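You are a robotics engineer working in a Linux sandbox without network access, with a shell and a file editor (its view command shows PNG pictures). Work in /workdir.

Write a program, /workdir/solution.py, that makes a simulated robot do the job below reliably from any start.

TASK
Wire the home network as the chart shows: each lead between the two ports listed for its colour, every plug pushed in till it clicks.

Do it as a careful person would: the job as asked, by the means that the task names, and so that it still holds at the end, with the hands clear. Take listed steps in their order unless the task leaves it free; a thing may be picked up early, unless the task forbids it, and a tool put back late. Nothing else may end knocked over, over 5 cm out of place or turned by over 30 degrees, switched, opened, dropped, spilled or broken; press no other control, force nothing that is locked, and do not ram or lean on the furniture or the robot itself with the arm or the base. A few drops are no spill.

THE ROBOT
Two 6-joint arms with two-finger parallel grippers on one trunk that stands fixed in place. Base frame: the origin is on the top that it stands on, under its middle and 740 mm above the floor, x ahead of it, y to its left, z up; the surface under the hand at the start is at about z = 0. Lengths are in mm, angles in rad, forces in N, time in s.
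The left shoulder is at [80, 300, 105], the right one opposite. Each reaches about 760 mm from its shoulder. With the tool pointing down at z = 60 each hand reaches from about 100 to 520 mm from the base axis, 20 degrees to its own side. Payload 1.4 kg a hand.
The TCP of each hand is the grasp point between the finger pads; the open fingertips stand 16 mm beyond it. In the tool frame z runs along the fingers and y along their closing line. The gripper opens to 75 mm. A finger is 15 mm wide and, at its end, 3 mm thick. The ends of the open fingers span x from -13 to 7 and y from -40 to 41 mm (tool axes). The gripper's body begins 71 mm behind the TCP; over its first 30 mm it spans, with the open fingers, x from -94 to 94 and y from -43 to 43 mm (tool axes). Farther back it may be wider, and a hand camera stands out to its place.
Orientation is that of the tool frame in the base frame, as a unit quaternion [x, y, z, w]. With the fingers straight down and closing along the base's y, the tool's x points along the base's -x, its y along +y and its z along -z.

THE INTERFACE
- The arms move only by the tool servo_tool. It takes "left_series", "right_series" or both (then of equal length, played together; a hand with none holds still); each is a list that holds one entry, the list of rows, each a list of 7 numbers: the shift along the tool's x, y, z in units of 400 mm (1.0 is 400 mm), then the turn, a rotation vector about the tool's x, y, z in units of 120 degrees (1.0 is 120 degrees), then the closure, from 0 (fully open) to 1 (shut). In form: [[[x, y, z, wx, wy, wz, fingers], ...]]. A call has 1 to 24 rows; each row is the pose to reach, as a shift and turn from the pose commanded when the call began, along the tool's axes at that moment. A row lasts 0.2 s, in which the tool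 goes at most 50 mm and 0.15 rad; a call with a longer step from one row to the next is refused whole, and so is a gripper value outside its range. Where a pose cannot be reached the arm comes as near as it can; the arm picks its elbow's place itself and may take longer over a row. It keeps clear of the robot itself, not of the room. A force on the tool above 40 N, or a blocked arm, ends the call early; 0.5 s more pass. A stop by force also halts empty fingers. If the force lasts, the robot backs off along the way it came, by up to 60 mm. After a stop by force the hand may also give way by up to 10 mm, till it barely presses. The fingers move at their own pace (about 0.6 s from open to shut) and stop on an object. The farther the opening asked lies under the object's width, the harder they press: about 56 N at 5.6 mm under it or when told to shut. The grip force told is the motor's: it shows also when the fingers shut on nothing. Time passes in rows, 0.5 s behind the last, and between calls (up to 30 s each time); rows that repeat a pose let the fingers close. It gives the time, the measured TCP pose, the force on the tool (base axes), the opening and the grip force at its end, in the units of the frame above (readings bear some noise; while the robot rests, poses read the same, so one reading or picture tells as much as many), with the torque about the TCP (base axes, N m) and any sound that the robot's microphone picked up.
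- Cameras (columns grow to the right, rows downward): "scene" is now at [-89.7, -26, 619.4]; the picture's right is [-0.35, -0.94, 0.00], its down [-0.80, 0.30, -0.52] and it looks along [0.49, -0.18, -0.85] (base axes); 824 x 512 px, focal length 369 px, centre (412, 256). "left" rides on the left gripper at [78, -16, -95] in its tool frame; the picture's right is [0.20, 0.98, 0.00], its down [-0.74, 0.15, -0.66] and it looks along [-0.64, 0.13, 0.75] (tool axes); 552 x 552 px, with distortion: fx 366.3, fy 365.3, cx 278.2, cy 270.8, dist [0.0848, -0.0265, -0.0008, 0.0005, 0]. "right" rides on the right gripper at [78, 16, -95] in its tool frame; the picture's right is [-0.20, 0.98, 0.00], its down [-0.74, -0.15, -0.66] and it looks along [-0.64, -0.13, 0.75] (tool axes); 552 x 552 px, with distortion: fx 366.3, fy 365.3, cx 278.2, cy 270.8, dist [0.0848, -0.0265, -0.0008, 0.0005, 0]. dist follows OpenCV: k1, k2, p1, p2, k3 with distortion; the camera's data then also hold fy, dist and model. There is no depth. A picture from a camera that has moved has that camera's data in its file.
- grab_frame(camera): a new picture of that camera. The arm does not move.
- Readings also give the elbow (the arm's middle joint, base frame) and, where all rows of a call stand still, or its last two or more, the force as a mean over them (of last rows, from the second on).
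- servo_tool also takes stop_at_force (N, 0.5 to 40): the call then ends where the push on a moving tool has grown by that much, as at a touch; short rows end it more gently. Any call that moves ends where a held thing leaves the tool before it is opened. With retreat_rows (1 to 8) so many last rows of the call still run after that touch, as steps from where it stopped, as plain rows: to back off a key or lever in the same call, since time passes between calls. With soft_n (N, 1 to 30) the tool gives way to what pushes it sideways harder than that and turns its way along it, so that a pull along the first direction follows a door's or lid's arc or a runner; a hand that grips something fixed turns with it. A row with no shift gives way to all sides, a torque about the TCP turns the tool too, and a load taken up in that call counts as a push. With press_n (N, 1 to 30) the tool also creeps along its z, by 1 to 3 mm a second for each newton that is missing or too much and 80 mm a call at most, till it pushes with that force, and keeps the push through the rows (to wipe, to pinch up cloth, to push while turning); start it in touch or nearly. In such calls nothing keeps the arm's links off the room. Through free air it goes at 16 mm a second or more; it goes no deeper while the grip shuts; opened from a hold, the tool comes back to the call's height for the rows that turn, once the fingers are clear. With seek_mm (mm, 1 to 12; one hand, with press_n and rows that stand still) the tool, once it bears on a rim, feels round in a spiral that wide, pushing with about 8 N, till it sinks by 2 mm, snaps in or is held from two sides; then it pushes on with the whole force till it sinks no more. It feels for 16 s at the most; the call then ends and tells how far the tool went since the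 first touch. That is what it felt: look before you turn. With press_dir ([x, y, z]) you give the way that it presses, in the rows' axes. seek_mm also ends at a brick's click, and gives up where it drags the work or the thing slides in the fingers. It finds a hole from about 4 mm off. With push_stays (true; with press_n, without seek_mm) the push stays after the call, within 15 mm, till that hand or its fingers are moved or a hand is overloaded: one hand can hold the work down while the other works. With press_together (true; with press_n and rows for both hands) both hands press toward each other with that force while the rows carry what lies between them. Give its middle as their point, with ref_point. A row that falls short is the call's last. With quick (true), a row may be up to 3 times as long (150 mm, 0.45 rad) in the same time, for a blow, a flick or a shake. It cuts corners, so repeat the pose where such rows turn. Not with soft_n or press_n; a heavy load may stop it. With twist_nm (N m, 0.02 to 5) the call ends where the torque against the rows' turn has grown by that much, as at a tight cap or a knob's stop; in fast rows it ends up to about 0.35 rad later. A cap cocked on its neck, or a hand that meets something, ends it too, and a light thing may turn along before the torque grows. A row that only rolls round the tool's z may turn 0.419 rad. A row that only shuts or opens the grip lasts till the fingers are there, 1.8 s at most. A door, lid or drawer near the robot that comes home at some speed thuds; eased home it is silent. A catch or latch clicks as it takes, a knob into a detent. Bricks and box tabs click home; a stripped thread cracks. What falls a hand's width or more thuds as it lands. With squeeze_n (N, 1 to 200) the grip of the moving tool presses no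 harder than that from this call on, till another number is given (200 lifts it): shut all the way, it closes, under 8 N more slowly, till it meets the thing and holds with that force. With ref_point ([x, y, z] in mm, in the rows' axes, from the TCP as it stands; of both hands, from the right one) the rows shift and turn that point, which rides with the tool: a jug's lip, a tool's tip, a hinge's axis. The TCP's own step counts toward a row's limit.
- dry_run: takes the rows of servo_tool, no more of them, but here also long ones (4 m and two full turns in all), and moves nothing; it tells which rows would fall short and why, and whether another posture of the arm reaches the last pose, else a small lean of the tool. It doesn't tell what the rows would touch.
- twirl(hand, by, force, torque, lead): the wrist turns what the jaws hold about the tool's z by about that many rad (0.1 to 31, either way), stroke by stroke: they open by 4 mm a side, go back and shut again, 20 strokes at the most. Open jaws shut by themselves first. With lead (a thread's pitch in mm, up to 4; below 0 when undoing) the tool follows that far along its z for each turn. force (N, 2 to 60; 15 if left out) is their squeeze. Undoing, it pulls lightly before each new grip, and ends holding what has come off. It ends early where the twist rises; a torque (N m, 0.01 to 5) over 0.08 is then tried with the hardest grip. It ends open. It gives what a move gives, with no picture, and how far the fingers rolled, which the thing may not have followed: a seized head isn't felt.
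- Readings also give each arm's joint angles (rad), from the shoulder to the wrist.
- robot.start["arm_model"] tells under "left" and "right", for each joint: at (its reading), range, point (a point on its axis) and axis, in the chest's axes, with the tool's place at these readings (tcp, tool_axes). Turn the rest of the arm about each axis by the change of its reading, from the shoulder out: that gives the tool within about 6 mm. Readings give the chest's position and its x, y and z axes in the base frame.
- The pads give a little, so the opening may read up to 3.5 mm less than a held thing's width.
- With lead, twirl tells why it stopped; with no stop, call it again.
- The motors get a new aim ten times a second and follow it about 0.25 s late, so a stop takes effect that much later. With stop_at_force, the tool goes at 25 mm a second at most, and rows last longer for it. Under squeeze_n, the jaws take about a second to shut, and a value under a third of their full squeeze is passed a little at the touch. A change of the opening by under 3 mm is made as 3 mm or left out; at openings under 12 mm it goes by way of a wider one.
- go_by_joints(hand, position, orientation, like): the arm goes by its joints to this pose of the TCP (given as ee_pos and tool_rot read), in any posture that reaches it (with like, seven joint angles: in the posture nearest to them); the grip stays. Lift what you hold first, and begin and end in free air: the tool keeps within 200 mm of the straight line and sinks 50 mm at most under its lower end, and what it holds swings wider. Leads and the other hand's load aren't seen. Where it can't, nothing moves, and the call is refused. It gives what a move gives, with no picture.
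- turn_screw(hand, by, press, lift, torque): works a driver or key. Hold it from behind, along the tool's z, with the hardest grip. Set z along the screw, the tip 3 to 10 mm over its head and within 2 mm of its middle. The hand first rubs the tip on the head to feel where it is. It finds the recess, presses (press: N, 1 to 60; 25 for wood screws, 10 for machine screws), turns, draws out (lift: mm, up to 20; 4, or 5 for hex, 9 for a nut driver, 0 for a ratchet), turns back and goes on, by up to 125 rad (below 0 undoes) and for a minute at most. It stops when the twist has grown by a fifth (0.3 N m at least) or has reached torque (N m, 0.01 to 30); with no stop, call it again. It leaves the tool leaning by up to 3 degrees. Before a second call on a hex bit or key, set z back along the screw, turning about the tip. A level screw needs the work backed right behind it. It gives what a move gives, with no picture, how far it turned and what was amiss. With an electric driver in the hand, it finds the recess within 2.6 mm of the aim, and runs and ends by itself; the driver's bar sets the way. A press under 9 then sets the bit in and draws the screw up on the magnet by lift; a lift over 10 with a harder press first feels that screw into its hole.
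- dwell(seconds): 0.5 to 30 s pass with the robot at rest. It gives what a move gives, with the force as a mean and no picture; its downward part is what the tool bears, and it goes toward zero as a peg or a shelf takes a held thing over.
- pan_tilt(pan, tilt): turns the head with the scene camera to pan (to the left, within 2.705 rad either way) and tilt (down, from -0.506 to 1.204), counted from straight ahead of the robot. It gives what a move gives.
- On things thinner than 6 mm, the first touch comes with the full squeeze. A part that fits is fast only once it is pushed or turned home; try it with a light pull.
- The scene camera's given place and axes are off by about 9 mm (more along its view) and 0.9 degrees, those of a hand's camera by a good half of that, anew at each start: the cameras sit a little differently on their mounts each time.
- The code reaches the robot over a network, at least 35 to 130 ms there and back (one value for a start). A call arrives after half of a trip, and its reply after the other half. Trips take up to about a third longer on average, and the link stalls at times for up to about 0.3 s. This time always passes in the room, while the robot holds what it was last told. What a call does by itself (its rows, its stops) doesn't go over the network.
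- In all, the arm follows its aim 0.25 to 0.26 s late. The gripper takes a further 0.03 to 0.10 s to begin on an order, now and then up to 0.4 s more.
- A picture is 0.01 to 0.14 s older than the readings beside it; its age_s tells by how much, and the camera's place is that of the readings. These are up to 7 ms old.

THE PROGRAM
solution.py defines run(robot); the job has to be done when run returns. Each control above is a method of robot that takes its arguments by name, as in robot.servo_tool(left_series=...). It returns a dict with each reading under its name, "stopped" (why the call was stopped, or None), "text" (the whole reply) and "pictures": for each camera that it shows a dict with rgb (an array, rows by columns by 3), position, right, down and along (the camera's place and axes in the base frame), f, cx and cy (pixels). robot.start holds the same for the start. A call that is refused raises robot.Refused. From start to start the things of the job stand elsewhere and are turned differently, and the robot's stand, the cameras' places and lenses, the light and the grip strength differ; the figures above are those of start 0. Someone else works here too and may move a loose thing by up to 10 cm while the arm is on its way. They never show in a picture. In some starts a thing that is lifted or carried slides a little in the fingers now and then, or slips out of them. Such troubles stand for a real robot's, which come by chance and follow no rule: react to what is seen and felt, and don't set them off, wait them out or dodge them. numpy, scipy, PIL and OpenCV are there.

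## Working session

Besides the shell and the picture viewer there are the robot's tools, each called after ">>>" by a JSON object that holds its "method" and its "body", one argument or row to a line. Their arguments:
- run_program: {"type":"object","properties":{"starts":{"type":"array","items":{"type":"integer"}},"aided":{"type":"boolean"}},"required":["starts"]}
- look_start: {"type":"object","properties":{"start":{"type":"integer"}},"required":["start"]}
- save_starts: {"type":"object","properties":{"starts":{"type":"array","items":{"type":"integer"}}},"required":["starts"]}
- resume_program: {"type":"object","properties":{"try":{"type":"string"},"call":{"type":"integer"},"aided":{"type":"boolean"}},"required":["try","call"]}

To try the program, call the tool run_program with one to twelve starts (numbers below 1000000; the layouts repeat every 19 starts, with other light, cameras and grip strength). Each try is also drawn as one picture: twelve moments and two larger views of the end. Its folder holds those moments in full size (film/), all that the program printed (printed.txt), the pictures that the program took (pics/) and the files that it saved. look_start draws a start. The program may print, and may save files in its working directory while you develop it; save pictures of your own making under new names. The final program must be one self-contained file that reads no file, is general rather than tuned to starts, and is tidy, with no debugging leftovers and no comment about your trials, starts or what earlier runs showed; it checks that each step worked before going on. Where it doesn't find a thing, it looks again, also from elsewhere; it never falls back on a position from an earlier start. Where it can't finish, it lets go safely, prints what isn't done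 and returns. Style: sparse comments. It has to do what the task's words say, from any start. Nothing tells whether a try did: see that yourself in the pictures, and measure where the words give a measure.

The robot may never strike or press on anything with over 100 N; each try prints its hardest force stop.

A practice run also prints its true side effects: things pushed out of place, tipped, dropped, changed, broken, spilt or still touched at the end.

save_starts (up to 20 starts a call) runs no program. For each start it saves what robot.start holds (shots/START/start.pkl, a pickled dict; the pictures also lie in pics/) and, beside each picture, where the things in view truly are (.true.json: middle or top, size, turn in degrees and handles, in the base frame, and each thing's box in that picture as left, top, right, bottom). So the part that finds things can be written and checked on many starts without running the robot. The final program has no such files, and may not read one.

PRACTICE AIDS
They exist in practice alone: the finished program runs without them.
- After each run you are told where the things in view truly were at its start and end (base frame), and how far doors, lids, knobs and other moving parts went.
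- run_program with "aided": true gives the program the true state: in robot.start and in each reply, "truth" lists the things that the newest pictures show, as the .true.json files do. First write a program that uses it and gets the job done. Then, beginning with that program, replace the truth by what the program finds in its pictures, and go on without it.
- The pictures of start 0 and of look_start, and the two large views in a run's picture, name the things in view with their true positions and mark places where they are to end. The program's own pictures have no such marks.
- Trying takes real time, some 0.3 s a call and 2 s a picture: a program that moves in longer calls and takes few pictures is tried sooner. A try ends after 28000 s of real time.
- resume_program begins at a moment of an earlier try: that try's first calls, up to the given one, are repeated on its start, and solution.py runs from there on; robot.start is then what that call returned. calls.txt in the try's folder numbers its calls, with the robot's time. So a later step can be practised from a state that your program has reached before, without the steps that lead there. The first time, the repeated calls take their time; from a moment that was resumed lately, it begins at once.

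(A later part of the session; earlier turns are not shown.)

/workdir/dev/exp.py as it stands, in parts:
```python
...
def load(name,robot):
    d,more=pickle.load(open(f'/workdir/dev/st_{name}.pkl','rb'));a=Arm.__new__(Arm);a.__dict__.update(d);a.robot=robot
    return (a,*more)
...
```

```bash
cd /workdir && cat src/b_edges.py src/c_fingers.py
```

```text
# ---------------------------------------------------------------- fitting outlines to a picture

class Outline:
    """Points on a thing's edges, each with the edge's direction, the way outward, a kind and a spread in pixels."""

    def __init__(self):
        self.parts = []

    def line(self, a, b, out, kind, count, spread=0.45):
        a, b = np.asarray(a, float), np.asarray(b, float)
        steps = np.linspace(0.12, 0.88, count)[:, None]
        each = np.ones((count, 1))
        self.parts.append(np.hstack([a + steps * (b - a), each * unit(b - a), each * [*out, kind, spread]]))

    def array(self):
        return np.vstack(self.parts)


def across(view, T, edges):
    """Where the edge points fall in the picture, and the outward normals there."""
    uv = view.pixels(carry(T, edges[:, :3]))
    along = view.pixels(carry(T, edges[:, :3] + 0.1 * edges[:, 3:6])) - uv
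    out = view.pixels(carry(T, edges[:, :3] + 0.1 * edges[:, 6:9])) - uv
    normal = unit(along[:, ::-1] * [1, -1])
    return uv, normal * np.where((normal * out).sum(1) < 0, -1, 1)[:, None]


def fit_outline(view, T, outline, respond, prior, sigma, reaches, pivot):
    """Refines T (thing to camera) by its edges.

    The prior pose has the spread sigma (or that covariance) about pivot, a frame of the thing.
    Gives the pose, its information about pivot, the edge points in view and which of them fit.
    """
    back = inv(pivot)
    weight = np.linalg.inv(sigma if np.ndim(sigma) == 2 else np.diag(np.square(sigma)))
    x = untwist(inv(prior @ pivot) @ T @ pivot)
    info, edges, good = weight, np.zeros((0, 11)), np.zeros(0, bool)
    for reach in reaches:
        edges = outline(T)
        uv, normal = across(view, T, edges)
        seen = view.shows(uv) & view.shows(uv + 2 * normal) & view.shows(uv - 2 * normal)
        edges, uv, normal = edges[seen], uv[seen], normal[seen]
        good = np.zeros(len(edges), bool)
        if len(edges) < 6:
            break
        steps = np.arange(-reach - 3, reach + 3.01, 0.5)
        strength = respond(view, uv[:, None] + normal[:, None] * steps[:, None], edges[:, 9].astype(int))
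        strength, steps = strength[:, 5:-5], steps[5:-5]
        peak = (strength[:, 1:-1] >= strength[:, :-2]) & (strength[:, 1:-1] > strength[:, 2:])
        merit = peak * strength[:, 1:-1] * np.exp(-0.5 * (steps[1:-1] / reach) ** 2)
        k, rows = merit.argmax(1) + 1, np.arange(len(edges))
        a, b, c = strength[rows, k - 1], strength[rows, k], strength[rows, k + 1]
        found = (merit.max(1) > 0) & (b > 1)
        offset = steps[k] + 0.25 * np.clip((a - c) / np.minimum(a - 2 * b + c, -1e-9), -1, 1)
        target = (uv * normal).sum(1) + offset

        def misfit(v):
            return (view.pixels(carry(prior @ pivot @ twist(v) @ back, edges[:, :3])) * normal).sum(1) - target

        r = misfit(x)
        J = np.array([(misfit(x + 1e-4 * e) - r) / 1e-4 for e in np.eye(6)]).T
        dx = np.zeros(6)
        for scale in np.geomspace(reach, max(0.5, reach / 4), 6):
            w = found * np.minimum(b / 3, 1) / (1 + ((r + J @ dx) / scale) ** 2) ** 2 / edges[:, 10] ** 2
            info = J.T @ (J * w[:, None]) + weight
            dx = -np.linalg.solve(info, J.T @ (w * r) + weight @ x)
        x = x + dx
        good = found & (np.abs(r + J @ dx) < 0.9)
        T = prior @ pivot @ twist(x) @ back
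    return T, info, edges, good


def best_shift(view, T, edges, respond, reach):
    """T, shifted across the picture by up to so many pixels to where its edges show best."""
    uv, normal = across(view, T, edges)
    seen = view.shows(uv)
    if seen.sum() < 6:
        return T
    edges, uv, normal = edges[seen], uv[seen], normal[seen]
    far = np.ceil(1.5 * reach) + 3
    steps = np.arange(-far, far + 0.01, 0.5)
    strength = np.tanh(respond(view, uv[:, None] + normal[:, None] * steps[:, None], edges[:, 9].astype(int)) / 3)
    strength = gaussian_filter1d(np.maximum(strength, 0), 2, axis=1) / edges[:, 10:]
    moves = np.mgrid[-reach:reach + 1, -reach:reach + 1].reshape(2, -1).T
    at = np.round(2 * (normal @ moves.T + far)).astype(int)
    score = np.take_along_axis(strength, at, 1).sum(0) * (1 - 0.12 * (moves ** 2).sum(1) / reach ** 2)
    return shift(*moves[score.argmax()] * np.median(carry(T, edges[:, :3])[:, 2]) / view.focal) @ T


def slope(values):
    """Change per pixel along profiles that are sampled every half pixel."""
    return 2 * gaussian_filter1d(values, 1.2, axis=1, order=1, mode="nearest")


# ---------------------------------------------------------------- the row of devices

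HOLE, FRAME, CASE = range(3)


def row_outline():
    o = Outline()
    for name, y in PORTS.items():
        shapes = [(HOLE, PORT_HOLE["USB" in name])]
        if name.split()[0] not in ("modem", "backup"):
            shapes.append((FRAME, PORT_FRAME))
        for kind, (w, h) in shapes:
            for s in (-1, 1):
                z = PORT_Z + s * h / 2
                o.line((0, y - w / 2, z), (0, y + w / 2, z), (0, 0, s), kind, 5)
                side = y + s * w / 2
                o.line((0, side, PORT_Z - h / 2), (0, side, PORT_Z + h / 2), (0, s, 0), kind, 4)
    for left, right, height, _ in DEVICES.values():
        count = int((left - right) / 9)
        o.line((0, left + 3, height), (0, right - 3, height), (0, 0, 1), CASE, count, 2.0)
        o.line((0, left + 3, 1), (0, right - 3, 1), (0, 0, -1), CASE, count, 2.0)
        o.line((0, left, 0), (0, left, height), (0, 1, 0), CASE, 7, 1.5)
        o.line((0, right, 0), (0, right, height), (0, -1, 0), CASE, 7, 1.5)
    return o.array()


ROW_EDGES = row_outline()


def row_response(view, uv, kind):
    rgb = sample(view.rgb, uv)
    port = slope(np.log(rgb.mean(-1) + 25)) * np.where(kind == HOLE, 1, -1)[:, None]
    return np.where((kind == CASE)[:, None], np.linalg.norm(slope(np.log(rgb + 25)), axis=-1) / 1.4, port) / 0.035


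def face_features(rgb):
    light = cv2.GaussianBlur(np.log(rgb.mean(-1) + 25), (0, 0), 0.9)
    dz, dy = np.gradient(light)
    share = rgb / (rgb.sum(-1, keepdims=True) + 30)
    red = np.clip((share[..., 0] - 0.4) / 0.12, 0, 1)
    blue = np.clip((share[..., 2] - 0.45) / 0.08, 0, 1)
    return np.dstack([np.tanh(dy * 8), np.tanh(dz * 8), 0.3 * (2 * red - 1), 0.3 * (2 * blue - 1)]).astype(np.float32)


def face_template():
    """The row's face at 1 mm a pixel, from y = 340 and z = 60 on."""
    image = np.full((240, 3440, 3), (70, 85, 100), np.float32)

    def paint(y, z, w, h, colour):
        corner = np.round(4 * np.array([340.5 - y - w / 2, 60.5 - z - h / 2])).astype(int)
        image[max(corner[1], 0):corner[1] + round(4 * h), corner[0]:corner[0] + round(4 * w)] = colour

    for left, right, height, colour in DEVICES.values():
        paint((left + right) / 2, 35, left - right, 70, colour)
    for name, y in PORTS.items():
        paint(y, PORT_Z, *PORT_FRAME, (170, 175, 180))
        paint(y, PORT_Z, *PORT_HOLE["USB" in name], (30, 32, 35))
    return face_features(cv2.resize(image, None, fx=0.25, fy=0.25, interpolation=cv2.INTER_AREA))


FACE = face_template()


def search_row(view, guesses, reach):
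    """Camera poses in the row frame, the best first, from guesses shifted in y and z."""
    z, y = np.meshgrid(np.arange(60 + reach[1], -reach[1], -1.0), np.arange(340 + reach[0], -520 - reach[0], -1.0),
                       indexing="ij")
    grid = np.dstack([0 * y, y, z])
    found = []
    for T in guesses:
        X = carry(inv(T), grid)
        uv = view.pixels(X)
        valid = view.shows(uv) & (X[..., 2] > 40)
        score = cv2.matchTemplate(face_features(sample(view.rgb, uv)) * valid[..., None], FACE, cv2.TM_CCORR)
        for _ in range(2):
            _, top, _, (du, dv) = cv2.minMaxLoc(score)
            found.append((top, shift(0, du - reach[0], dv - reach[1]) @ T))
            score[:, max(du - 15, 0):du + 16] = -np.inf
    return [T for _, T in sorted(found, key=lambda pair: -pair[0])]


def fit_row(view, start, prior, sigma, pivot, reaches, search=0):
    """The camera pose in the row frame, by the row's edges. Pivot is a frame of the camera."""
    near = carry(inv(start), ROW_EDGES[:, :3])[:, 2] > 40
    sideways = (start[1, 3] - ROW_EDGES[:, 1]) * ROW_EDGES[:, 7] > 0
    edges = ROW_EDGES[near & ~(sideways & (ROW_EDGES[:, 9] == CASE))]
    T = best_shift(view, inv(start), edges, row_response, search) if search else inv(start)
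    T, info, edges, good = fit_outline(view, T, lambda T: edges, row_response, inv(prior), sigma, reaches, prior @ pivot)
    return inv(T), info, good[edges[:, 9] != CASE], good[edges[:, 9] == CASE]


def row_agreement(view, T):
    """How well the picture matches the row's face, seen from the camera pose T."""
    z, y = np.meshgrid(np.arange(60, 0, -1.0), np.arange(340, -520, -1.0), indexing="ij")
    X = carry(inv(T), np.dstack([0 * y, y, z]))
    uv = view.pixels(X)
    valid = (view.shows(uv) & (X[..., 2] > 40))[..., None]
    seen, known = face_features(sample(view.rgb, uv)) * valid, FACE * valid
    return (seen * known).sum() / (np.linalg.norm(seen) * np.linalg.norm(known) + 1e-6)


def find_row(view, guesses, reach, tries):
    """The camera pose in the row frame and its agreement, where the guesses are rough."""
    fits = [fit_row(view, T, T, [15, 15, 15, 0.03, 0.02, 0.04], inv(T), [5, 4, 3, 2, 2, 1.5] if view.on_hand
                    else [2, 2, 2, 1.5, 1.5])[0] for T in search_row(view, guesses, reach)[:tries]]
    scores = [row_agreement(view, T) for T in fits]
    return fits[int(np.argmax(scores))], max(scores)


# ---------------------------------------------------------------- the fingers in the hand's picture

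def finger_points(side, width, points):
    """Tool-frame points from (x, distance outward of the pad, z)."""
    return np.array([(x, side * (width / 2 + t), z) for x, t, z in points], float)


def finger_outline(width):
    o = Outline()
    for s in (-1, 1):
        near, far, knee, root, corner, ridge, top = finger_points(s, width, [
            (5, 0, 16), (-5, 0, 16), (-16, 0, 4.6), (-45.7, 0, -38), (5, 2.8, 16), (7.1, 6.4, -13.1), (7.6, 19.3, -45)])
        o.line(near, far, (0, 0, 1), 0, 6)
        o.line(far, knee, (-1, 0, 0), 0, 8)
        o.line(knee, root, (-1, 0, 0), 0, 10)
        o.line(near, corner, (1, 0, 1), 0, 4)
        o.line(corner, ridge, (0, s, 0), 0, 10)
        o.line(ridge, top, (0, s, 0), 0, 10)
    return o.array()


def finger_response(view, uv, kind):
    return slope(np.log(sample(view.rgb, uv).max(-1) + 25)) / 0.05


def fit_mount(view, width, told):
    """The camera's pose in the tool frame, by the open fingers, and the share of edges that fit."""
    edges = finger_outline(width)
    dv, du = np.gradient(cv2.GaussianBlur(np.log(view.rgb.max(-1) + 25), (0, 0), 1.5))
    gradient = np.dstack([du, dv])
    moves = np.mgrid[-44:45, -44:45].reshape(2, -1).T
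    best = (-np.inf, None)
    for depth in range(-15, 16, 3):
        T = shift(0, 0, depth) @ inv(told)
        uv, normal = across(view, T, edges)
        score = np.tanh(10 * (sample(gradient, uv + moves[:, None]) * normal).sum(-1)).sum(1)
        if score.max() > best[0]:
            best = (score.max(), shift(*moves[score.argmax()] * T[2, 3] / view.focal) @ T)
    T, _, edges, good = fit_outline(view, best[1], lambda T: edges, finger_response, inv(told),
                                    [6, 6, 6, 0.01, 0.01, 0.01], [6, 4, 3, 2, 1.5], told)
    return inv(T), good.mean()


def hide_fingers(view, mount, width, both=True):
    """Marks what the hand hides. Of a thing between the fingers, only the camera's side is hidden."""
    view.hidden[:] = 0
    view.hidden[:100] = 1
    lower = [(5, 0.2, 16), (-5, 0.2, 16), (5, 2.8, 16), (-5, 2.8, 16), (-16, 0.2, 4.6)]
    middle = [(7.1, 0.9, -13.1), (7.1, 6.4, -13.1), (-28.3, 0, -13.1), (-28.3, 4, -13.1)]
    upper = [(8, 1.5, -45), (7.6, 19.3, -45), (-50, 0, -45), (-50, 15, -45)]
    root = [(10, 0, -71), (10, 28, -71), (-60, 0, -71), (-60, 28, -71)]
    for s in (-1, 1) if both else (np.sign(mount[1, 3]),):
        for part in (lower + middle, middle + upper, upper + root):
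            view.hide(carry(inv(mount), finger_points(s, width, part)))
```

```bash
cd /workdir && cat src/d_plugs.py; cat dev/build.sh; cat dev/exp.py
```

```text
# ---------------------------------------------------------------- plugs in a picture

TABLE_COLOUR = np.array([130, 163, 188], np.float32)
# Each lead's hue, how far it may be off (degrees), and its least saturation.
HUES = {
    "red": (0, 13, 0.45), "orange": (28, 12, 0.42), "yellow": (54, 14, 0.38), "green": (135, 25, 0.35),
    "teal": (182, 14, 0.48), "blue": (219, 16, 0.56), "purple": (272, 24, 0.33), "pink": (326, 21, 0.17),
}


class Shape:
    """A plug's nose and body, each as length, width and height, and its length with the boot."""

    def __init__(self, nose, body, length):
        self.nose, self.body, self.length = np.array(nose), np.array(body), length
        self.back = -nose[0] - body[0]
        self.nose_box = np.array([[-nose[0], -nose[1] / 2, -nose[2] / 2], [0, nose[1] / 2, nose[2] / 2]])
        self.body_box = np.array([[self.back, -body[1] / 2, -body[2] / 2], [-nose[0], body[1] / 2, body[2] / 2]])
        self.boot_box = np.array([[-length - 20, -4.2, -4.2], [self.back - 0.5, 4.2, 4.2]])
        self.rest = body[2] / 2


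NETWORK = Shape((13.0, 11.7, 8.0), (23.6, 14.0, 12.0), 49.0)
USB = Shape((8.5, 12.0, 4.5), (24.0, 15.6, 7.8), 45.0)
NOSE, BODY = range(2)


def shape_of(colour):
    return USB if colour == "black" else NETWORK


def ramp(value, low, high):
    return np.clip((value - low) / (high - low), 0, 1)


def balance(view):
    """Finds the gains that give the table its known colour, and each pixel's brightness against its surroundings."""
    v, u = np.mgrid[10:view.size[1]:8, 10:view.size[0]:8].reshape(2, -1)
    spot = view.on_plane(np.c_[u, v], 0)
    rgb = view.rgb[v, u]
    ratio = rgb[:, 2] / (rgb[:, 0] + 1)
    table = ((spot[:, 0] < -5) & (spot[:, 0] > -400) & (spot[:, 1] > -500) & (spot[:, 1] < 420) & (view.hidden[v, u] == 0)
             & (ratio > 1.12) & (ratio < 2.1) & (rgb[:, 1] > 55))
    view.gain = TABLE_COLOUR / np.median(rgb[table], 0) if table.sum() > 30 else np.ones(3, np.float32)
    light = np.minimum(view.rgb[..., 2] * view.gain[2], 195).astype(np.float32)
    size = 71 if view.on_hand else 17
    around = cv2.morphologyEx(cv2.blur(light, (3, 3)), cv2.MORPH_CLOSE, np.ones((size, size), np.uint8))
    view.shade = (light / (around + 1)).astype(np.float32)


def tones(view, uv):
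    """Hue, saturation, brightness and shade, with the table's colour as the standard."""
    rgb = (sample(view.rgb, uv) * view.gain).astype(np.float32)
    hsv = cv2.cvtColor(rgb.reshape(1, -1, 3), cv2.COLOR_RGB2HSV).reshape(rgb.shape)
    return (*np.moveaxis(hsv, -1, 0), sample(view.shade, uv))


def like_lead(colour, tone):
    hue, saturation, value, shade = tone
    if colour == "black":
        return ramp(shade, 0.6, 0.46) * ramp(saturation * value, 32, 22) * ramp(value, 125, 100)
    middle, spread, least = HUES[colour]
    off = np.abs((hue - middle + 180) % 360 - 180)
    return ramp(off, spread + 3, spread - 3) * ramp(saturation, least - 0.06, least + 0.06) * ramp(value, 30, 50)


def like_nose(tone):
    _, saturation, value, _ = tone
    return ramp(saturation, 0.27, 0.17) * ramp(value, 100, 140)


def behind(points, eye, box):
    with np.errstate(divide="ignore", invalid="ignore"):
        a, b = (box[:, None] - points) / (eye - points)
    return np.maximum(np.minimum(a, b).max(1), 0) < np.maximum(a, b).min(1)


def box_outline(box, eye, radius, kind):
    """The silhouette of a box with rounded edges, seen from eye."""
    o = Outline()
    low, high = box[0] + radius, box[1] - radius
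    for a in range(3):
        b, c = (a + 1) % 3, (a + 2) % 3
        for sb in (-1, 1):
            for sc in (-1, 1):
                start = low.copy()
                start[b], start[c] = (high if sb > 0 else low)[b], (high if sc > 0 else low)[c]
                if ((eye - start)[b] * sb > 0) == ((eye - start)[c] * sc > 0):
                    continue
                out = unit(np.cross(np.eye(3)[a], eye - start))
                out *= np.sign(out[b] * sb + out[c] * sc)
                span = np.eye(3)[a] * (high - low)
                o.line(start + radius * out, start + radius * out + span, out, kind, 10 if a == 0 else 8 if a == 1 else 5)
    return o.array()


def plug_outline(shape, T):
    eye = inv(T)[:3, 3]
    nose = box_outline(shape.nose_box, eye, 0.0, NOSE)
    body = box_outline(shape.body_box, eye, 1.0, BODY)
    nose = nose[~behind(nose[:, :3], eye, shape.body_box + [[-0.5], [0.5]])]
    latch = (body[:, 0] > -shape.nose[0] - 1.5) & (np.abs(body[:, 1]) < 3) & (body[:, 2] > 0) & (shape is NETWORK)
    return np.vstack([nose, body[~behind(body[:, :3], eye, shape.boot_box) & ~latch]])


def plug_response(colour):
    def respond(view, uv, kind):
        rgb = sample(view.rgb, uv) * view.gain
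        if colour == "black":
            change = slope(np.log(rgb.mean(-1) + 20)) / 0.025
            return np.where((kind == BODY)[:, None], change, np.abs(change))
        change = slope(rgb)
        tone = tones(view, uv)
        lead, nose = like_lead(colour, tone), like_nose(tone)
        body = np.linalg.norm(change, axis=-1) * (smooth(np.roll(lead, 4, 1) * (1 - np.roll(lead, -4, 1))) > 0.25)
        tip = -change.sum(-1) / 1.7 * (smooth(np.roll(nose, 4, 1)) > 0.25)
        return np.where((kind == BODY)[:, None], body, tip) / 6

    return respond


def smooth(values):
    return gaussian_filter1d(values, 1.5, axis=1, mode="nearest")


def fit_plug(view, colour, start, prior, sigma, reaches, search=0):
    """Refines a plug's pose in the view's frame. Gives the pose, its information and which edge points fit."""
    shape, respond, back = shape_of(colour), plug_response(colour), inv(view.T)
    T = back @ start
    if search:
        T = best_shift(view, T, plug_outline(shape, T), respond, search)
    T, info, _, good = fit_outline(view, T, lambda T: plug_outline(shape, T), respond, back @ prior, sigma, reaches,
                                   shift(-22))
    return view.T @ T, info, good


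def plug_probes(shape):
    """Spots in and around a lying plug: its body, boot and nose, and the space beside them and ahead."""
    def grid(xs, ys, z):
        return np.array([(x, y, z) for x in xs for y in ys], float)

    nose, wide = shape.nose[0], shape.body[1] / 2
    return [grid(np.linspace(shape.back + 2, -nose - 2, 5), (2.2 - wide, 0, wide - 2.2), 1),
            grid(np.linspace(-shape.length - 3, shape.back - 4, 5), (0,), 0),
            grid(np.linspace(-0.55 * nose, -1.5, 3), (-3, 0, 3), 1.5),
            grid(np.linspace(shape.back + 2, -2, 6), (-wide - 4.5, wide + 4.5), 0),
            grid(shape.back - np.array([7, 10, 13]), (-7, 7), 0),
            grid((5, 8, 11), (-2, 0, 2), 0)]


def plug_scores(view, colour, spots):
    """How much a plug seems to lie at each of these (x, y, z, yaw) of its nose."""
    means = []
    c, s = np.cos(spots[:, 3:]), np.sin(spots[:, 3:])
    for k, p in enumerate(plug_probes(shape_of(colour))):
        points = spots[:, None, :3] + np.dstack([c * p[:, 0] - s * p[:, 1], s * p[:, 0] + c * p[:, 1], 0 * c + p[:, 2]])
        uv = view.project(points)
        tone, seen = tones(view, uv), view.shows(uv)
        lead, white = like_lead(colour, tone), like_nose(tone) * (colour != "black")
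        like = lead if k < 2 else white if k == 2 else 1 - np.maximum(lead, 0.6 * white)
        means.append(np.where(seen, like, 0.3 if k < 3 else 0.8).mean(1))
    body, boot, nose, beside, neck, ahead = means
    if colour == "black":
        return body ** 2 * (0.2 + 0.8 * boot) * (0.2 + 0.8 * beside) * (0.4 + 0.6 * neck) * (0.2 + 0.8 * ahead ** 2)
    return body * (0.1 + 0.9 * nose) * (0.55 + 0.45 * boot) * (0.25 + 0.75 * beside) * (0.7 + 0.3 * neck) * (0.7 + 0.3 * ahead)


def find_plugs(view, colour, area, least=0.3):
    """The plugs of a colour that lie in an area (x from, x to, y from, y to), each with its score."""
    shape = shape_of(colour)
    x, y = np.meshgrid(np.arange(area[0], min(area[1], -4), 1.5), np.arange(area[2], area[3], 1.5), indexing="ij")
    if min(x.shape) < 3:
        return []
    uv = view.project(np.dstack([x, y, 0 * x + shape.rest]))
    lead = (like_lead(colour, tones(view, uv)) * view.shows(uv)).astype(np.float32)
    thick = cv2.GaussianBlur(lead, (0, 0), 3.5)
    found = []
    for _ in range(12):
        _, top, _, (j, i) = cv2.minMaxLoc(thick)
        if top < 0.42:
            break
        cv2.circle(thick, (j, i), 7, 0, -1)
        best = np.array([x[i, j], y[i, j], 0.0])
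        for steps in [(np.arange(-6, 7, 3), np.arange(-6, 7, 3), np.arange(-180, 180, 12) * DEG),
                      (np.arange(-2, 3), np.arange(-2, 3), np.arange(-9, 10, 3) * DEG)]:
            trials = best + np.array(np.meshgrid(*steps)).reshape(3, -1).T
            reach = shape.nose[0] + shape.body[0] / 2
            spots = np.c_[trials[:, 0] + reach * np.cos(trials[:, 2]), trials[:, 1] + reach * np.sin(trials[:, 2]),
                          np.full(len(trials), shape.rest), trials[:, 2]]
            scores = plug_scores(view, colour, spots)
            near = scores >= 0.98 * scores.max()
            k = scores.argmax()
            near &= np.abs(trials[:, 2] - trials[k, 2]) < 0.4
            best, spot = trials[near].mean(0), spots[near].mean(0)
        if scores[k] > least:
            found.append((scores[k], shift(*spot[:3]) @ turn(spot[3])))
    kept = []
    for score, T in sorted(found, key=lambda pair: -pair[0]):
        if all(np.linalg.norm(middle_of(T) - middle_of(other)) > 11 for _, other in kept):
            kept.append((score, T))
    return kept


def middle_of(plug):
    return carry(plug, (-22, 0, 0))


def seat(port, depth):
    """A plug's pose at this depth in a port."""
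    return shift(depth, PORTS[port], PORT_Z + 0.4)


def corners(box):
    return np.array([(x, y, z) for x in box[:, 0] for y in box[:, 1] for z in box[:, 2]])


def hide_plug(view, colour, plug):
    shape = shape_of(colour)
    for box in (shape.body_box, shape.boot_box):
        view.hide(carry(inv(view.T) @ plug, corners(box)))
cd /workdir; cat src/*.py > dev/sol.py
from sol import *
from trace_ import Proxy
import pickle
def f6(T): return np.r_[T[:3,3],angles(T)/DEG]
def calibrate(arm,ys):
    views=[]
    for i,(x,y,z,yaw,tilt) in enumerate(ys):
        arm.move(hand_pose((x,y,z),yaw*DEG,tilt*DEG),rest=3)
        v=arm.look();v.q=arm.q;views.append(v)
    top=View(arm.robot.start['pictures'][arm.side]);top.rgb=np.max([v.rgb for v in views]+[top.rgb],0)
    arm.mount,share=fit_mount(top,arm.width,arm.told_mount);print('mount',untwist(inv(arm.told_mount)@arm.mount)*[1,1,1,57,57,57],share,arm.mount[:3,3])
    q=arm.q
    for i,v in enumerate(views):
        arm.q=v.q;v.hidden[:]=0;hide_fingers(v,arm.mount,arm.width);g=arm.tool()@arm.mount;st=None
        if i<2:
            at=shift(*g[:3,3])
            st,sc=find_row(v,[at@turn(a*DEG,0,b*DEG)@shift(dx)@inv(at)@g for a in(-4,0,4) for b in(-3,0,3) for dx in(-15,0,15)],(40,30),6);print('agree',sc)
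        ok=arm.sight(v,st);print(i,ok,row_agreement(v,v.T),untwist(inv(g@inv(arm.mount))@v.T@inv(arm.mount))*[1,1,1,57,57,57])
    arm.q=q;print('err',arm.error[:3],arm.error[3:12]/DEG,arm.error[12:15])
def setup(robot):
    robot.pan_tilt(pan=0.0,tilt=0.95)
    v=View(robot.grab_frame(camera='scene')['pictures']['scene'])
    v.T,sc=find_row(v,[turn(a*DEG)@shift(-x,-60)@v.told for a in(-4,-2,0,2,4) for x in range(370,551,20)],(160,15),12);balance(v)
    b=v.T@inv(v.told);base=shift(b[0,3]+b[2,3],b[1,3])@turn(angles(b)[0]);print('row',sc,f6(inv(base)))
    return v,base
def grasp_pose(plug,tilt,along=-31,z=0.8):
    yaw=angles(plug)[0];p=carry(plug,(along,0,0))
    return hand_pose((p[0],p[1],z),yaw,tilt)@shift(-5,0,-16)
def settle(arm,T,n=3,tol=1.0):
    for i in range(n):
        e=untwist(inv(T)@arm.tool())
        if np.linalg.norm(e[:3])<tol:break
        arm.move(T,pace=8)
        print('   settle',e*[1,1,1,57,57,57],'->',untwist(inv(T)@arm.tool())*[1,1,1,57,57,57])
def see_plug(arm,colour,P,sig=(4,4,.25,.05,.02,.15),reaches=(10,7,5,3,2,1.5)):
    v=arm.look();ok=arm.sight(v)
    hide_fingers(v,arm.mount,arm.width,False);P0=shift(*P[:2,3],shape_of(colour).rest)@turn(angles(P)[0])
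    P,info,e,good=fit_plug(v,colour,P0,P0,sig,reaches)
    print(arm.robot.n-1,'plug',ok,f6(P),good.sum(),len(good),'sd',np.sqrt(np.diag(np.linalg.inv(info)))*[1,1,1,57,57,57],'in tool',f6(inv(v.T@inv(arm.mount))@P)[:3])
    arm.robot.put(('plug',arm.robot.n-1,dict(T=v.T,P=P,colour=colour,mount=arm.mount,width=arm.width)))
    return v,P
def pick(arm,colour,P,tilt=28*DEG):
    arm.opening=40
    m=middle_of(P);yaw=angles(P)[0]
    arm.move(hand_pose((m[0]-10,m[1],75),yaw,15*DEG),rest=3)
    v=arm.look();print('sight',arm.sight(v))
    F=find_plugs(v,colour,(m[0]-50,m[0]+50,m[1]-50,m[1]+50));print([(round(s,2),f6(T)) for s,T in F])
    P=min(F,key=lambda f:np.linalg.norm(middle_of(f[1])-m))[1]
    P,info,e,good=fit_plug(v,colour,P,P,(4,4,.25,.05,.02,.15),(6,4,3,2,1.5));print(f6(P),good.sum(),len(good))
    arm.opening=26
    arm.move(shift(0,0,18)@grasp_pose(P,tilt),rest=3)
    v,P=see_plug(arm,colour,P)
    P=arm.tool()@arm.mount@inv(v.T)@P
    G=grasp_pose(P,tilt);settle(arm,shift(0,0,18)@G,2)
    arm.move(G,pace=6);settle(arm,G,2)
    v,P=see_plug(arm,colour,P)
    arm.grip(0,5);print('width',arm.width,arm.reply[arm.side+'_gripper_force'])
    v,P=see_plug(arm,colour,P)
    H=inv(v.T@inv(arm.mount))@P
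    arm.move(shift(-10,0,40)@arm.tool(),pace=12)
    return H
def see_held(arm,colour,H):
    v=arm.look();ok=arm.sight(v);G=v.T@inv(arm.mount);hide_fingers(v,arm.mount,arm.width,False)
    P,info,e,good=fit_plug(v,colour,G@H,G@H,(.5,1,.5,.03,.08,.03),(8,5,3,2,1.5))
    H=inv(G)@P
    print(arm.robot.n-1,'held',ok,f6(P),good.sum(),len(good),'sd',np.sqrt(np.diag(np.linalg.inv(info)))*[1,1,1,57,57,57],'in tool',f6(DOWN@H),'w',arm.width,'model',f6(arm.tool()@H)[:3])
    arm.robot.put(('plug',arm.robot.n-1,dict(T=v.T,P=P,colour=colour,mount=arm.mount,width=arm.width)))
    return v,P,H

def press(arm,H,goal,force,rows=3,fix=None):
    q=arm.joints(goal@inv(H))[0];T,J=arm.chain.forward(q+arm.error[6:12])
    d=T[:3,:3]@H[:3,0];r=T[:3,:3]@H[:3,3];w=np.r_[d,np.cross(r,d)]
    aim=q+J.T@w*force/STIFFNESS+arm.lead+(0 if fix is None else fix)
    a0=arm.aim
    arm.play(arm.spaced([a0+(aim-a0)*(k+1)/rows for k in range(rows)])+[aim]*2)
def extra(r):
    return {k:v for k,v in r.items() if not k.startswith(('left','right','chest','head','text','clock','pictures','truth'))}

def save(name,robot,arm,*more):
    d=dict(arm.__dict__);d.pop('robot');d['reply']={k:v for k,v in d['reply'].items() if k!='pictures'}
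    pickle.dump((d,more),open(f'/workdir/dev/st_{name}.pkl','wb'));print('CHECKPOINT',name,robot.calls)
def load(name,robot):
    d,more=pickle.load(open(f'/workdir/dev/st_{name}.pkl','rb'));a=Arm.__new__(Arm);a.__dict__.update(d);a.robot=robot
    return (a,*more)
def peek(arm,colour,H,y,tag=''):
    v=arm.look();ok=arm.sight(v);G=v.T@inv(arm.mount);hide_fingers(v,arm.mount,arm.width,False)
    P,info,e,good=fit_plug(v,colour,G@H,G@H,(.5,.5,.5,.03,.05,.03),(5,3,2,1.5));H=inv(G)@P
    sh=shape_of(colour);lead=carry(P,[(0,a*sh.nose[1]/2,b*sh.nose[2]/2) for a in(-1,1) for b in(-1,1)])[:,0].max()
    print(arm.robot.n-1,tag,f6(shift(0,-y,-PORT_Z)@P),'lead %.2f'%lead,good.sum(),len(good),'F',arm.reply[arm.side+'_ft_force'],np.round((arm.aim-arm.q)*1000),extra(arm.reply))
    arm.robot.put(('plug',arm.robot.n-1,dict(T=v.T,P=P,colour=colour,mount=arm.mount,width=arm.width)))
    return P,H
def peek2(arm,H,y,tag=''):
    v=arm.look();ok=arm.sight(v);G=v.T@inv(arm.mount);P=G@H
    sh=NETWORK;lead=carry(P,[(0,a*sh.nose[1]/2,b*sh.nose[2]/2) for a in(-1,1) for b in(-1,1)])[:,0].max()
    print(arm.robot.n-1,tag,f6(shift(0,-y,-PORT_Z)@P),'lead %.2f'%lead,'F',arm.reply[arm.side+'_ft_force'],np.round((arm.aim-arm.q)*1000),extra(arm.reply))
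    arm.robot.put(('plug',arm.robot.n-1,dict(T=v.T,P=P,colour='orange',mount=arm.mount,width=arm.width)))
    return P
```

```bash
cd /workdir && cat dev/trace_.py dev/view.py dev/exp2.py dev/exp3.py dev/an13.py dev/an18.py; cat solution.py; ls runs; ls runs/025_start0 | head -30
```

```text
import pickle,time,sys,glob,numpy as np
np.set_printoptions(precision=2,suppress=True,linewidth=220)
class Handover(BaseException): pass
def entries(run):
    f=open(glob.glob(f'/workdir/runs/{run}*')[0]+'/log.pkl','rb')
    try:
        while 1: yield pickle.load(f)
    except (EOFError,pickle.UnpicklingError): return
def unpack(r):
    import cv2
    if r.get('pictures'): r={**r,'pictures':{c:{**p,'rgb':cv2.imdecode(p['rgb'],1) if p['rgb'].ndim<3 else p['rgb']} for c,p in r['pictures'].items()}}
    return r
class Proxy:
    """replay=(run,n): the first n calls are answered from that run's log; stop=True raises Handover after them."""
    def __init__(s,robot,replay=None,stop=False,out='log.pkl'):
        s._r=robot; s.Refused=robot.Refused if robot else ZeroDivisionError; s.calls=0; s.n=0; s.upto=0; s.stop=stop; s.off=0
        if replay:
            s.src=entries(replay[0]); s.start=next(s.src)[2]; s.upto=replay[1]
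        else: s.start=robot.start
        s.f=open(out,'wb'); s.put(('start',None,s.start))
    def put(s,e):
        pickle.dump(e,s.f); s.f.flush(); s.n+=1
    def __getattr__(s,name):
        def call(**kw):
            if s.calls<s.upto:
                e=next(s.src)
                while e[0] in('plug','note'): e=next(s.src)
                if e[0]!=name: raise SystemExit(f'REPLAY DIVERGED at call {s.calls+1}: {e[0]} vs {name}')
                if e[1]!=kw and not s.off: s.off=1; print('REPLAY ARGS DIFFER at call',s.calls+1)
                s.calls+=1; s.put(e)
                if 'refused' in e[2]: raise s.Refused(e[2]['refused'])
                s.last=unpack(e[2]); return s.last
            if s.stop:
                s.stop=False; print('HANDOVER'); raise Handover()
            s.calls+=1
            try: r=getattr(s._r,name)(**kw)
            except s.Refused as x: s.put((name,kw,{'refused':str(x)})); raise
            s.last=r
            rr={k:v for k,v in r.items() if k not in('truth',)}
            if rr.get('pictures'):
                import cv2
                rr['pictures']={c:{**p,'rgb':cv2.imencode('.png',p['rgb'],[cv2.IMWRITE_PNG_COMPRESSION,1])[1]} for c,p in r['pictures'].items()}
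            s.put((name,kw,rr))
            return r
        return call
import cv2,numpy as np,sys,glob,pickle
_c={}
def log(run):
    if run not in _c:
        f=open(glob.glob(f'/workdir/runs/{run}*')[0]+'/log.pkl','rb');L=[]
        try:
            while 1: L.append(pickle.load(f))
        except (EOFError,pickle.UnpicklingError): pass
        _c[run]=L[0] if isinstance(L[0],list) else L
    return _c[run]
def pic(run,k,cam=None):
    P=log(run)[k][2]['pictures']
    p=P[cam] if cam else list(P.values())[0]
    if p['rgb'].ndim<3: p={**p,'rgb':cv2.imdecode(p['rgb'],1)}
    return p
def img(run,k,cam=None):
    im=pic(run,k,cam)['rgb'][:,:,::-1]
    return np.ascontiguousarray(im[::-1,::-1] if im.shape[0]==552 else im)
def crop(im,x,y,w,h,s):
    return cv2.resize(im[y:y+h,x:x+w],None,fx=s,fy=s,interpolation=cv2.INTER_CUBIC)
def tile(ims,cols,out='/workdir/v/m.png',labels=None):
    H=max(i.shape[0] for i in ims);W=max(i.shape[1] for i in ims)
    ims=[cv2.copyMakeBorder(i,0,H-i.shape[0],0,W-i.shape[1],0) for i in ims]
    if labels:
        for i,l in zip(ims,labels): cv2.putText(i,str(l),(5,20),0,0.6,(0,255,255),2)
    while len(ims)%cols: ims.append(np.zeros_like(ims[0]))
    cv2.imwrite(out,np.vstack([np.hstack(ims[i:i+cols]) for i in range(0,len(ims),cols)]))
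if __name__=='__main__':
    run=sys.argv[1];cols=int(sys.argv[2]);sc=float(sys.argv[3]);ks=[]
    for a in sys.argv[4:]:
        if '-' in a: lo,hi=map(int,a.split('-')); ks+=[k for k in range(lo,min(hi+1,len(log(run)))) if log(run)[k][2].get('pictures')]
        else: ks.append(int(a))
    ims=[img(run,k) for k in ks]
    ims=[cv2.resize(i,None,fx=sc*552/i.shape[1],fy=sc*552/i.shape[1],interpolation=cv2.INTER_AREA) for i in ims]
    tile(ims,cols,labels=ks)
from exp import *
def pick(arm,colour,m,yaw=0,tilt=28*DEG,along=-31,P=None):
    arm.opening=40;sh=shape_of(colour)
    arm.move(hand_pose((m[0]-10,m[1],75),yaw,15*DEG),rest=2)
    v=arm.look();print('sight',arm.sight(v))
    if P is None:
        F=find_plugs(v,colour,(m[0]-50,m[0]+50,m[1]-50,m[1]+50));print([(round(s,2),f6(T)) for s,T in F])
        P=min(F,key=lambda f:np.linalg.norm(middle_of(f[1])[:2]-m[:2]))[1]
    P,info,e,good=fit_plug(v,colour,P,P,(4,4,.25,.05,.02,.15),(6,4,3,2,1.5));print(f6(P),good.sum(),len(good))
    arm.robot.put(('plug',arm.robot.n-1,dict(T=v.T,P=P,colour=colour,mount=arm.mount,width=arm.width)))
    arm.opening=26
    arm.move(shift(0,0,18)@grasp_pose(P,tilt,along),settle=True)
    v,P=see_plug(arm,colour,P)
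    P=arm.tool()@arm.mount@inv(v.T)@P
    G=grasp_pose(P,tilt,along,0)
    if abs((inv(G)@arm.tool())[1,3])>2: arm.move(shift(0,0,18)@G,settle=True)
    arm.move(G,pace=6);print('down err',untwist(inv(G)@arm.tool())*[1,1,1,57,57,57],arm.tool()[2,3]-G[2,3])
    arm.grip(0,5);print('width',arm.width,arm.reply[arm.side+'_gripper_force'])
    v,P=see_plug(arm,colour,P)
    return inv(v.T@inv(arm.mount))@P
def at(arm,H,y): return f6(shift(0,-y,-PORT_Z)@arm.tool()@H)
def insert(arm,colour,H,y,off=(0,0),only=False):
    arm.move(shift(-8,y,PORT_Z)@inv(H),pace=15,settle=True)
    v,P,H=see_held(arm,colour,H)
    for k in range(4):
        oy,oz=off if k==0 else (0,0)
        g=shift(2,y+oy,PORT_Z+.5+oz);rows=[]
        a0=arm.aim
        for i in range(18):
            r=2.0*min(i/12,1)*(i>3);ph=i*0.7
            rows.append(arm.pushing(shift(min(-6+3*i,2),y+oy+r*np.cos(ph),PORT_Z+.5+oz+r*np.sin(ph)),H,min(0.2*i,2))+SHAKE*1.5*(-1)**i)
        rows+=[arm.pushing(g,H,4)+SHAKE*1.2*(-1)**i for i in range(4)]+[arm.pushing(g,H,5)]
        arm.play(arm.spaced(rows));p=at(arm,H,y);print(' search',k,off,p,arm.reply[arm.side+'_ft_force'])
        if p[0]>2.5:break
        peek2(arm,H,y,'missed')
        arm.move(shift(-8,y,PORT_Z)@inv(H),pace=6,rest=0)
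    if only:return H
    arm.heard=''
    for F0,F1 in ((8,14),(16,20),(22,24),(26,28),(29,30)):
        p=at(arm,H,y);g=shift(min(p[0]+1,12),y,PORT_Z+.5)
        rows=[arm.pushing(g@turn(2*DEG*np.cos(i*np.pi/2),2*DEG*np.sin(i*np.pi/2)),H,F) for i,F in enumerate(np.linspace(F0,F1,9))]+[arm.pushing(g,H,F1)]
        ok=arm.play(arm.spaced(rows));print(' push',F1,at(arm,H,y),arm.reply[arm.side+'_ft_force'],np.round((arm.aim-arm.q)*1000),arm.heard,arm.reply['stopped'])
        if arm.heard or not ok:break
    arm.play(arm.spaced([arm.pushing(shift(12.5,y,PORT_Z+.5),H,0)+SHAKE*a for a in(1.5,-1.2,.9,0)]))
    peek2(arm,H,y,'home')
    arm.grip(24,3)
    arm.move(shift(-6,0,45)@arm.tool(),pace=12);arm.look()
    return H
from exp2 import *
def wrench_aim(arm,H,w,q=None):
    q=arm.q if q is None else q
    T,J=arm.chain.forward(q+arm.error[6:12]);R=T[:3,:3]@H[:3,:3];lever=T[:3,:3]@H[:3,3]
    f=R@np.array(w[:3],float);m=R@np.array(w[3:],float)*1000
    return q-SAG+J.T@np.r_[f,np.cross(lever,f)+m]/STIFFNESS
def cam(arm,H,y):
    v=arm.look();T,info,e,good=fit_row(v,v.T,v.T,[6,6,6,.03,.03,.03],inv(arm.mount),[12,8,6,4,3,2,1.5])
    return f6(shift(0,-y,-PORT_Z)@T@inv(arm.mount)@H),good.mean()
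def nose_wrench(arm,H):
    r=arm.reply;f=np.array(r[arm.side+'_ft_force']);m=np.array(r[arm.side+'_ft_torque'])
    T=arm.chain.forward(arm.q+arm.error[6:12])[0];lever=T[:3,:3]@H[:3,3]/1000
    return np.r_[f,m-np.cross(lever,f)]
from exp3 import *
from view import log,pic,tile
def rect(v,T,y0,y1,s=5,z0=-6,z1=92):
    z,y=np.meshgrid(np.arange(z1,z0,-1/s),np.arange(y0,y1,-1/s),indexing='ij')
    X=carry(inv(T),np.dstack([0*y,y,z]));uv=v.pixels(X)
    im=cv2.remap(v.rgb,uv.astype(np.float32),None,cv2.INTER_CUBIC);im=np.clip(im,0,255)[...,::-1].astype(np.uint8).copy()
    pt=lambda y,z:(int(round((y0-y)*s)),int(round((z1-z)*s)))
    for e in ROW_EDGES: cv2.circle(im,pt(e[1],e[2]),1,(0,255,0),-1)
    for l,r,h,c in DEVICES.values():
        for yy in(l,r):
            for zz in range(0,int(h)+1,5): cv2.circle(im,pt(yy,zz),1,(0,0,255),-1)
        for yy in np.arange(r,l,5):
            for zz in(0,h): cv2.circle(im,pt(yy,zz),1,(0,0,255),-1)
    return im
def arm_of(run,side):
    d=[e[2] for e in log(run) if e[0]=='note' and e[1]==side][0];a=Arm.__new__(Arm);a.__dict__.update(d);return a
def view_at(run,k,a):
    L=log(run);j=k
    while L[j][0]!='servo_tool' or a.side+'_series' not in L[j][1]: j-=1
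    a.note(L[j][2]);v=View(pic(run,k));v.T=a.tool()@a.mount;hide_fingers(v,a.mount,a.width);balance(v);return v
if __name__=='__main__':
    ims=[]
    for run,side,k,y0 in[('024_start13','right',20,-250),('024_start13','right',25,-250),('024_start0','right',14,-100),('024_start13','left',5,340),('024_start13','left',11,300)]:
        a=arm_of(run,side);v=view_at(run,k,a)
        T,info,e,good=fit_row(v,v.T,v.T,[4,4,4,.02,.02,.02],inv(a.mount),[8,6,4,3,2,1.5]);print(run,k,good.sum(),len(good))
        ims.append(rect(v,T,y0,y0-270,3.2))
    tile(ims,2)
from exp3 import *
from view import tile
ims=[]
for n in (1,4,5,9,7,10,13,0,12):
    s=pickle.load(open(f'../shots/{n}/start.pkl','rb'));v=View(s['pictures']['scene'])
    v.T,sc=find_row(v,[turn(a*DEG)@shift(-x,-60)@v.told for a in(-2,0,2) for x in range(370,551,20)],(160,15),8)
    x,y=np.meshgrid(np.arange(20,-470,-1.),np.arange(470,-560,-1.),indexing='ij')
    im=sample(v.rgb,v.project(np.dstack([x,y,0*x+3])))[...,::-1].astype(np.uint8).copy()
    for xx in(-150,-364): cv2.line(im,(0,20-xx),(1030,20-xx),(0,0,0),1)
    ims.append(cv2.resize(im,None,fx=.62,fy=.62,interpolation=cv2.INTER_AREA))
tile(ims,3,labels=(1,4,5,9,7,10,13,0,12))
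import sys
sys.path.insert(0,'/workdir/dev')
from exp3 import *
def run(robot):
    arm=Arm(robot,'left',np.eye(4),{});T0=arm.tool();out=[]
    for tilt,z in((28,14),(8,16),(15,80)):
      for yaw in (0,30,-30) if tilt==28 else (0,):
        for y in (100,180,240,300,380):
            xs=list(range(330,109,-20))
            rows=[[*map(float,untwist(inv(T0)@hand_pose((x,y,z),yaw*DEG,tilt*DEG))/([400]*3+[120*DEG]*3)),0.6] for x in xs]
            r=robot.dry_run(left_series=[rows])
            out.append((tilt,z,yaw,y,r['text'],[x for x in xs if arm.reaches(hand_pose((x,y,z),yaw*DEG,tilt*DEG))][-1]))
    pickle.dump(out,open('dry.pkl','wb'));print(out[3][4][:900],list(r))
002_start1
003_start0
004_start0
005_start0
006_start0
007_start0
008_start0
009_start0
010_start0
011_start0
012_start0
013_start0
014_start0
015_start0
016_start0
016_start1
016_start2
016_start3
017_start0
017_start1
017_start2
018_start0
019_start0
020_start0
021_start0
022_start0
023_start0
024_start0
024_start13
024_start14
024_start23
024_start3
024_start8
025_start0
026_start0
calls.txt
film
film.png
log.pkl
pics
printed.txt
solution.py
```

```bash
cd /workdir && python3 -c "
import pickle,re
D=pickle.load(open('runs/026_start0/dry.pkl','rb'))
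print(len(D))
for d in D[:2]: print(d)
"
```

```text
25
(28, 14, 0, 100, 'every row is in reach', 110)
(28, 14, 0, 180, "left hand would fall short: row 11, 12 (row 11: the arm would meet the robot's body; short by 5.0 mm and 0.0 rad; no clear posture reaches the last pose from here)", 110)
```

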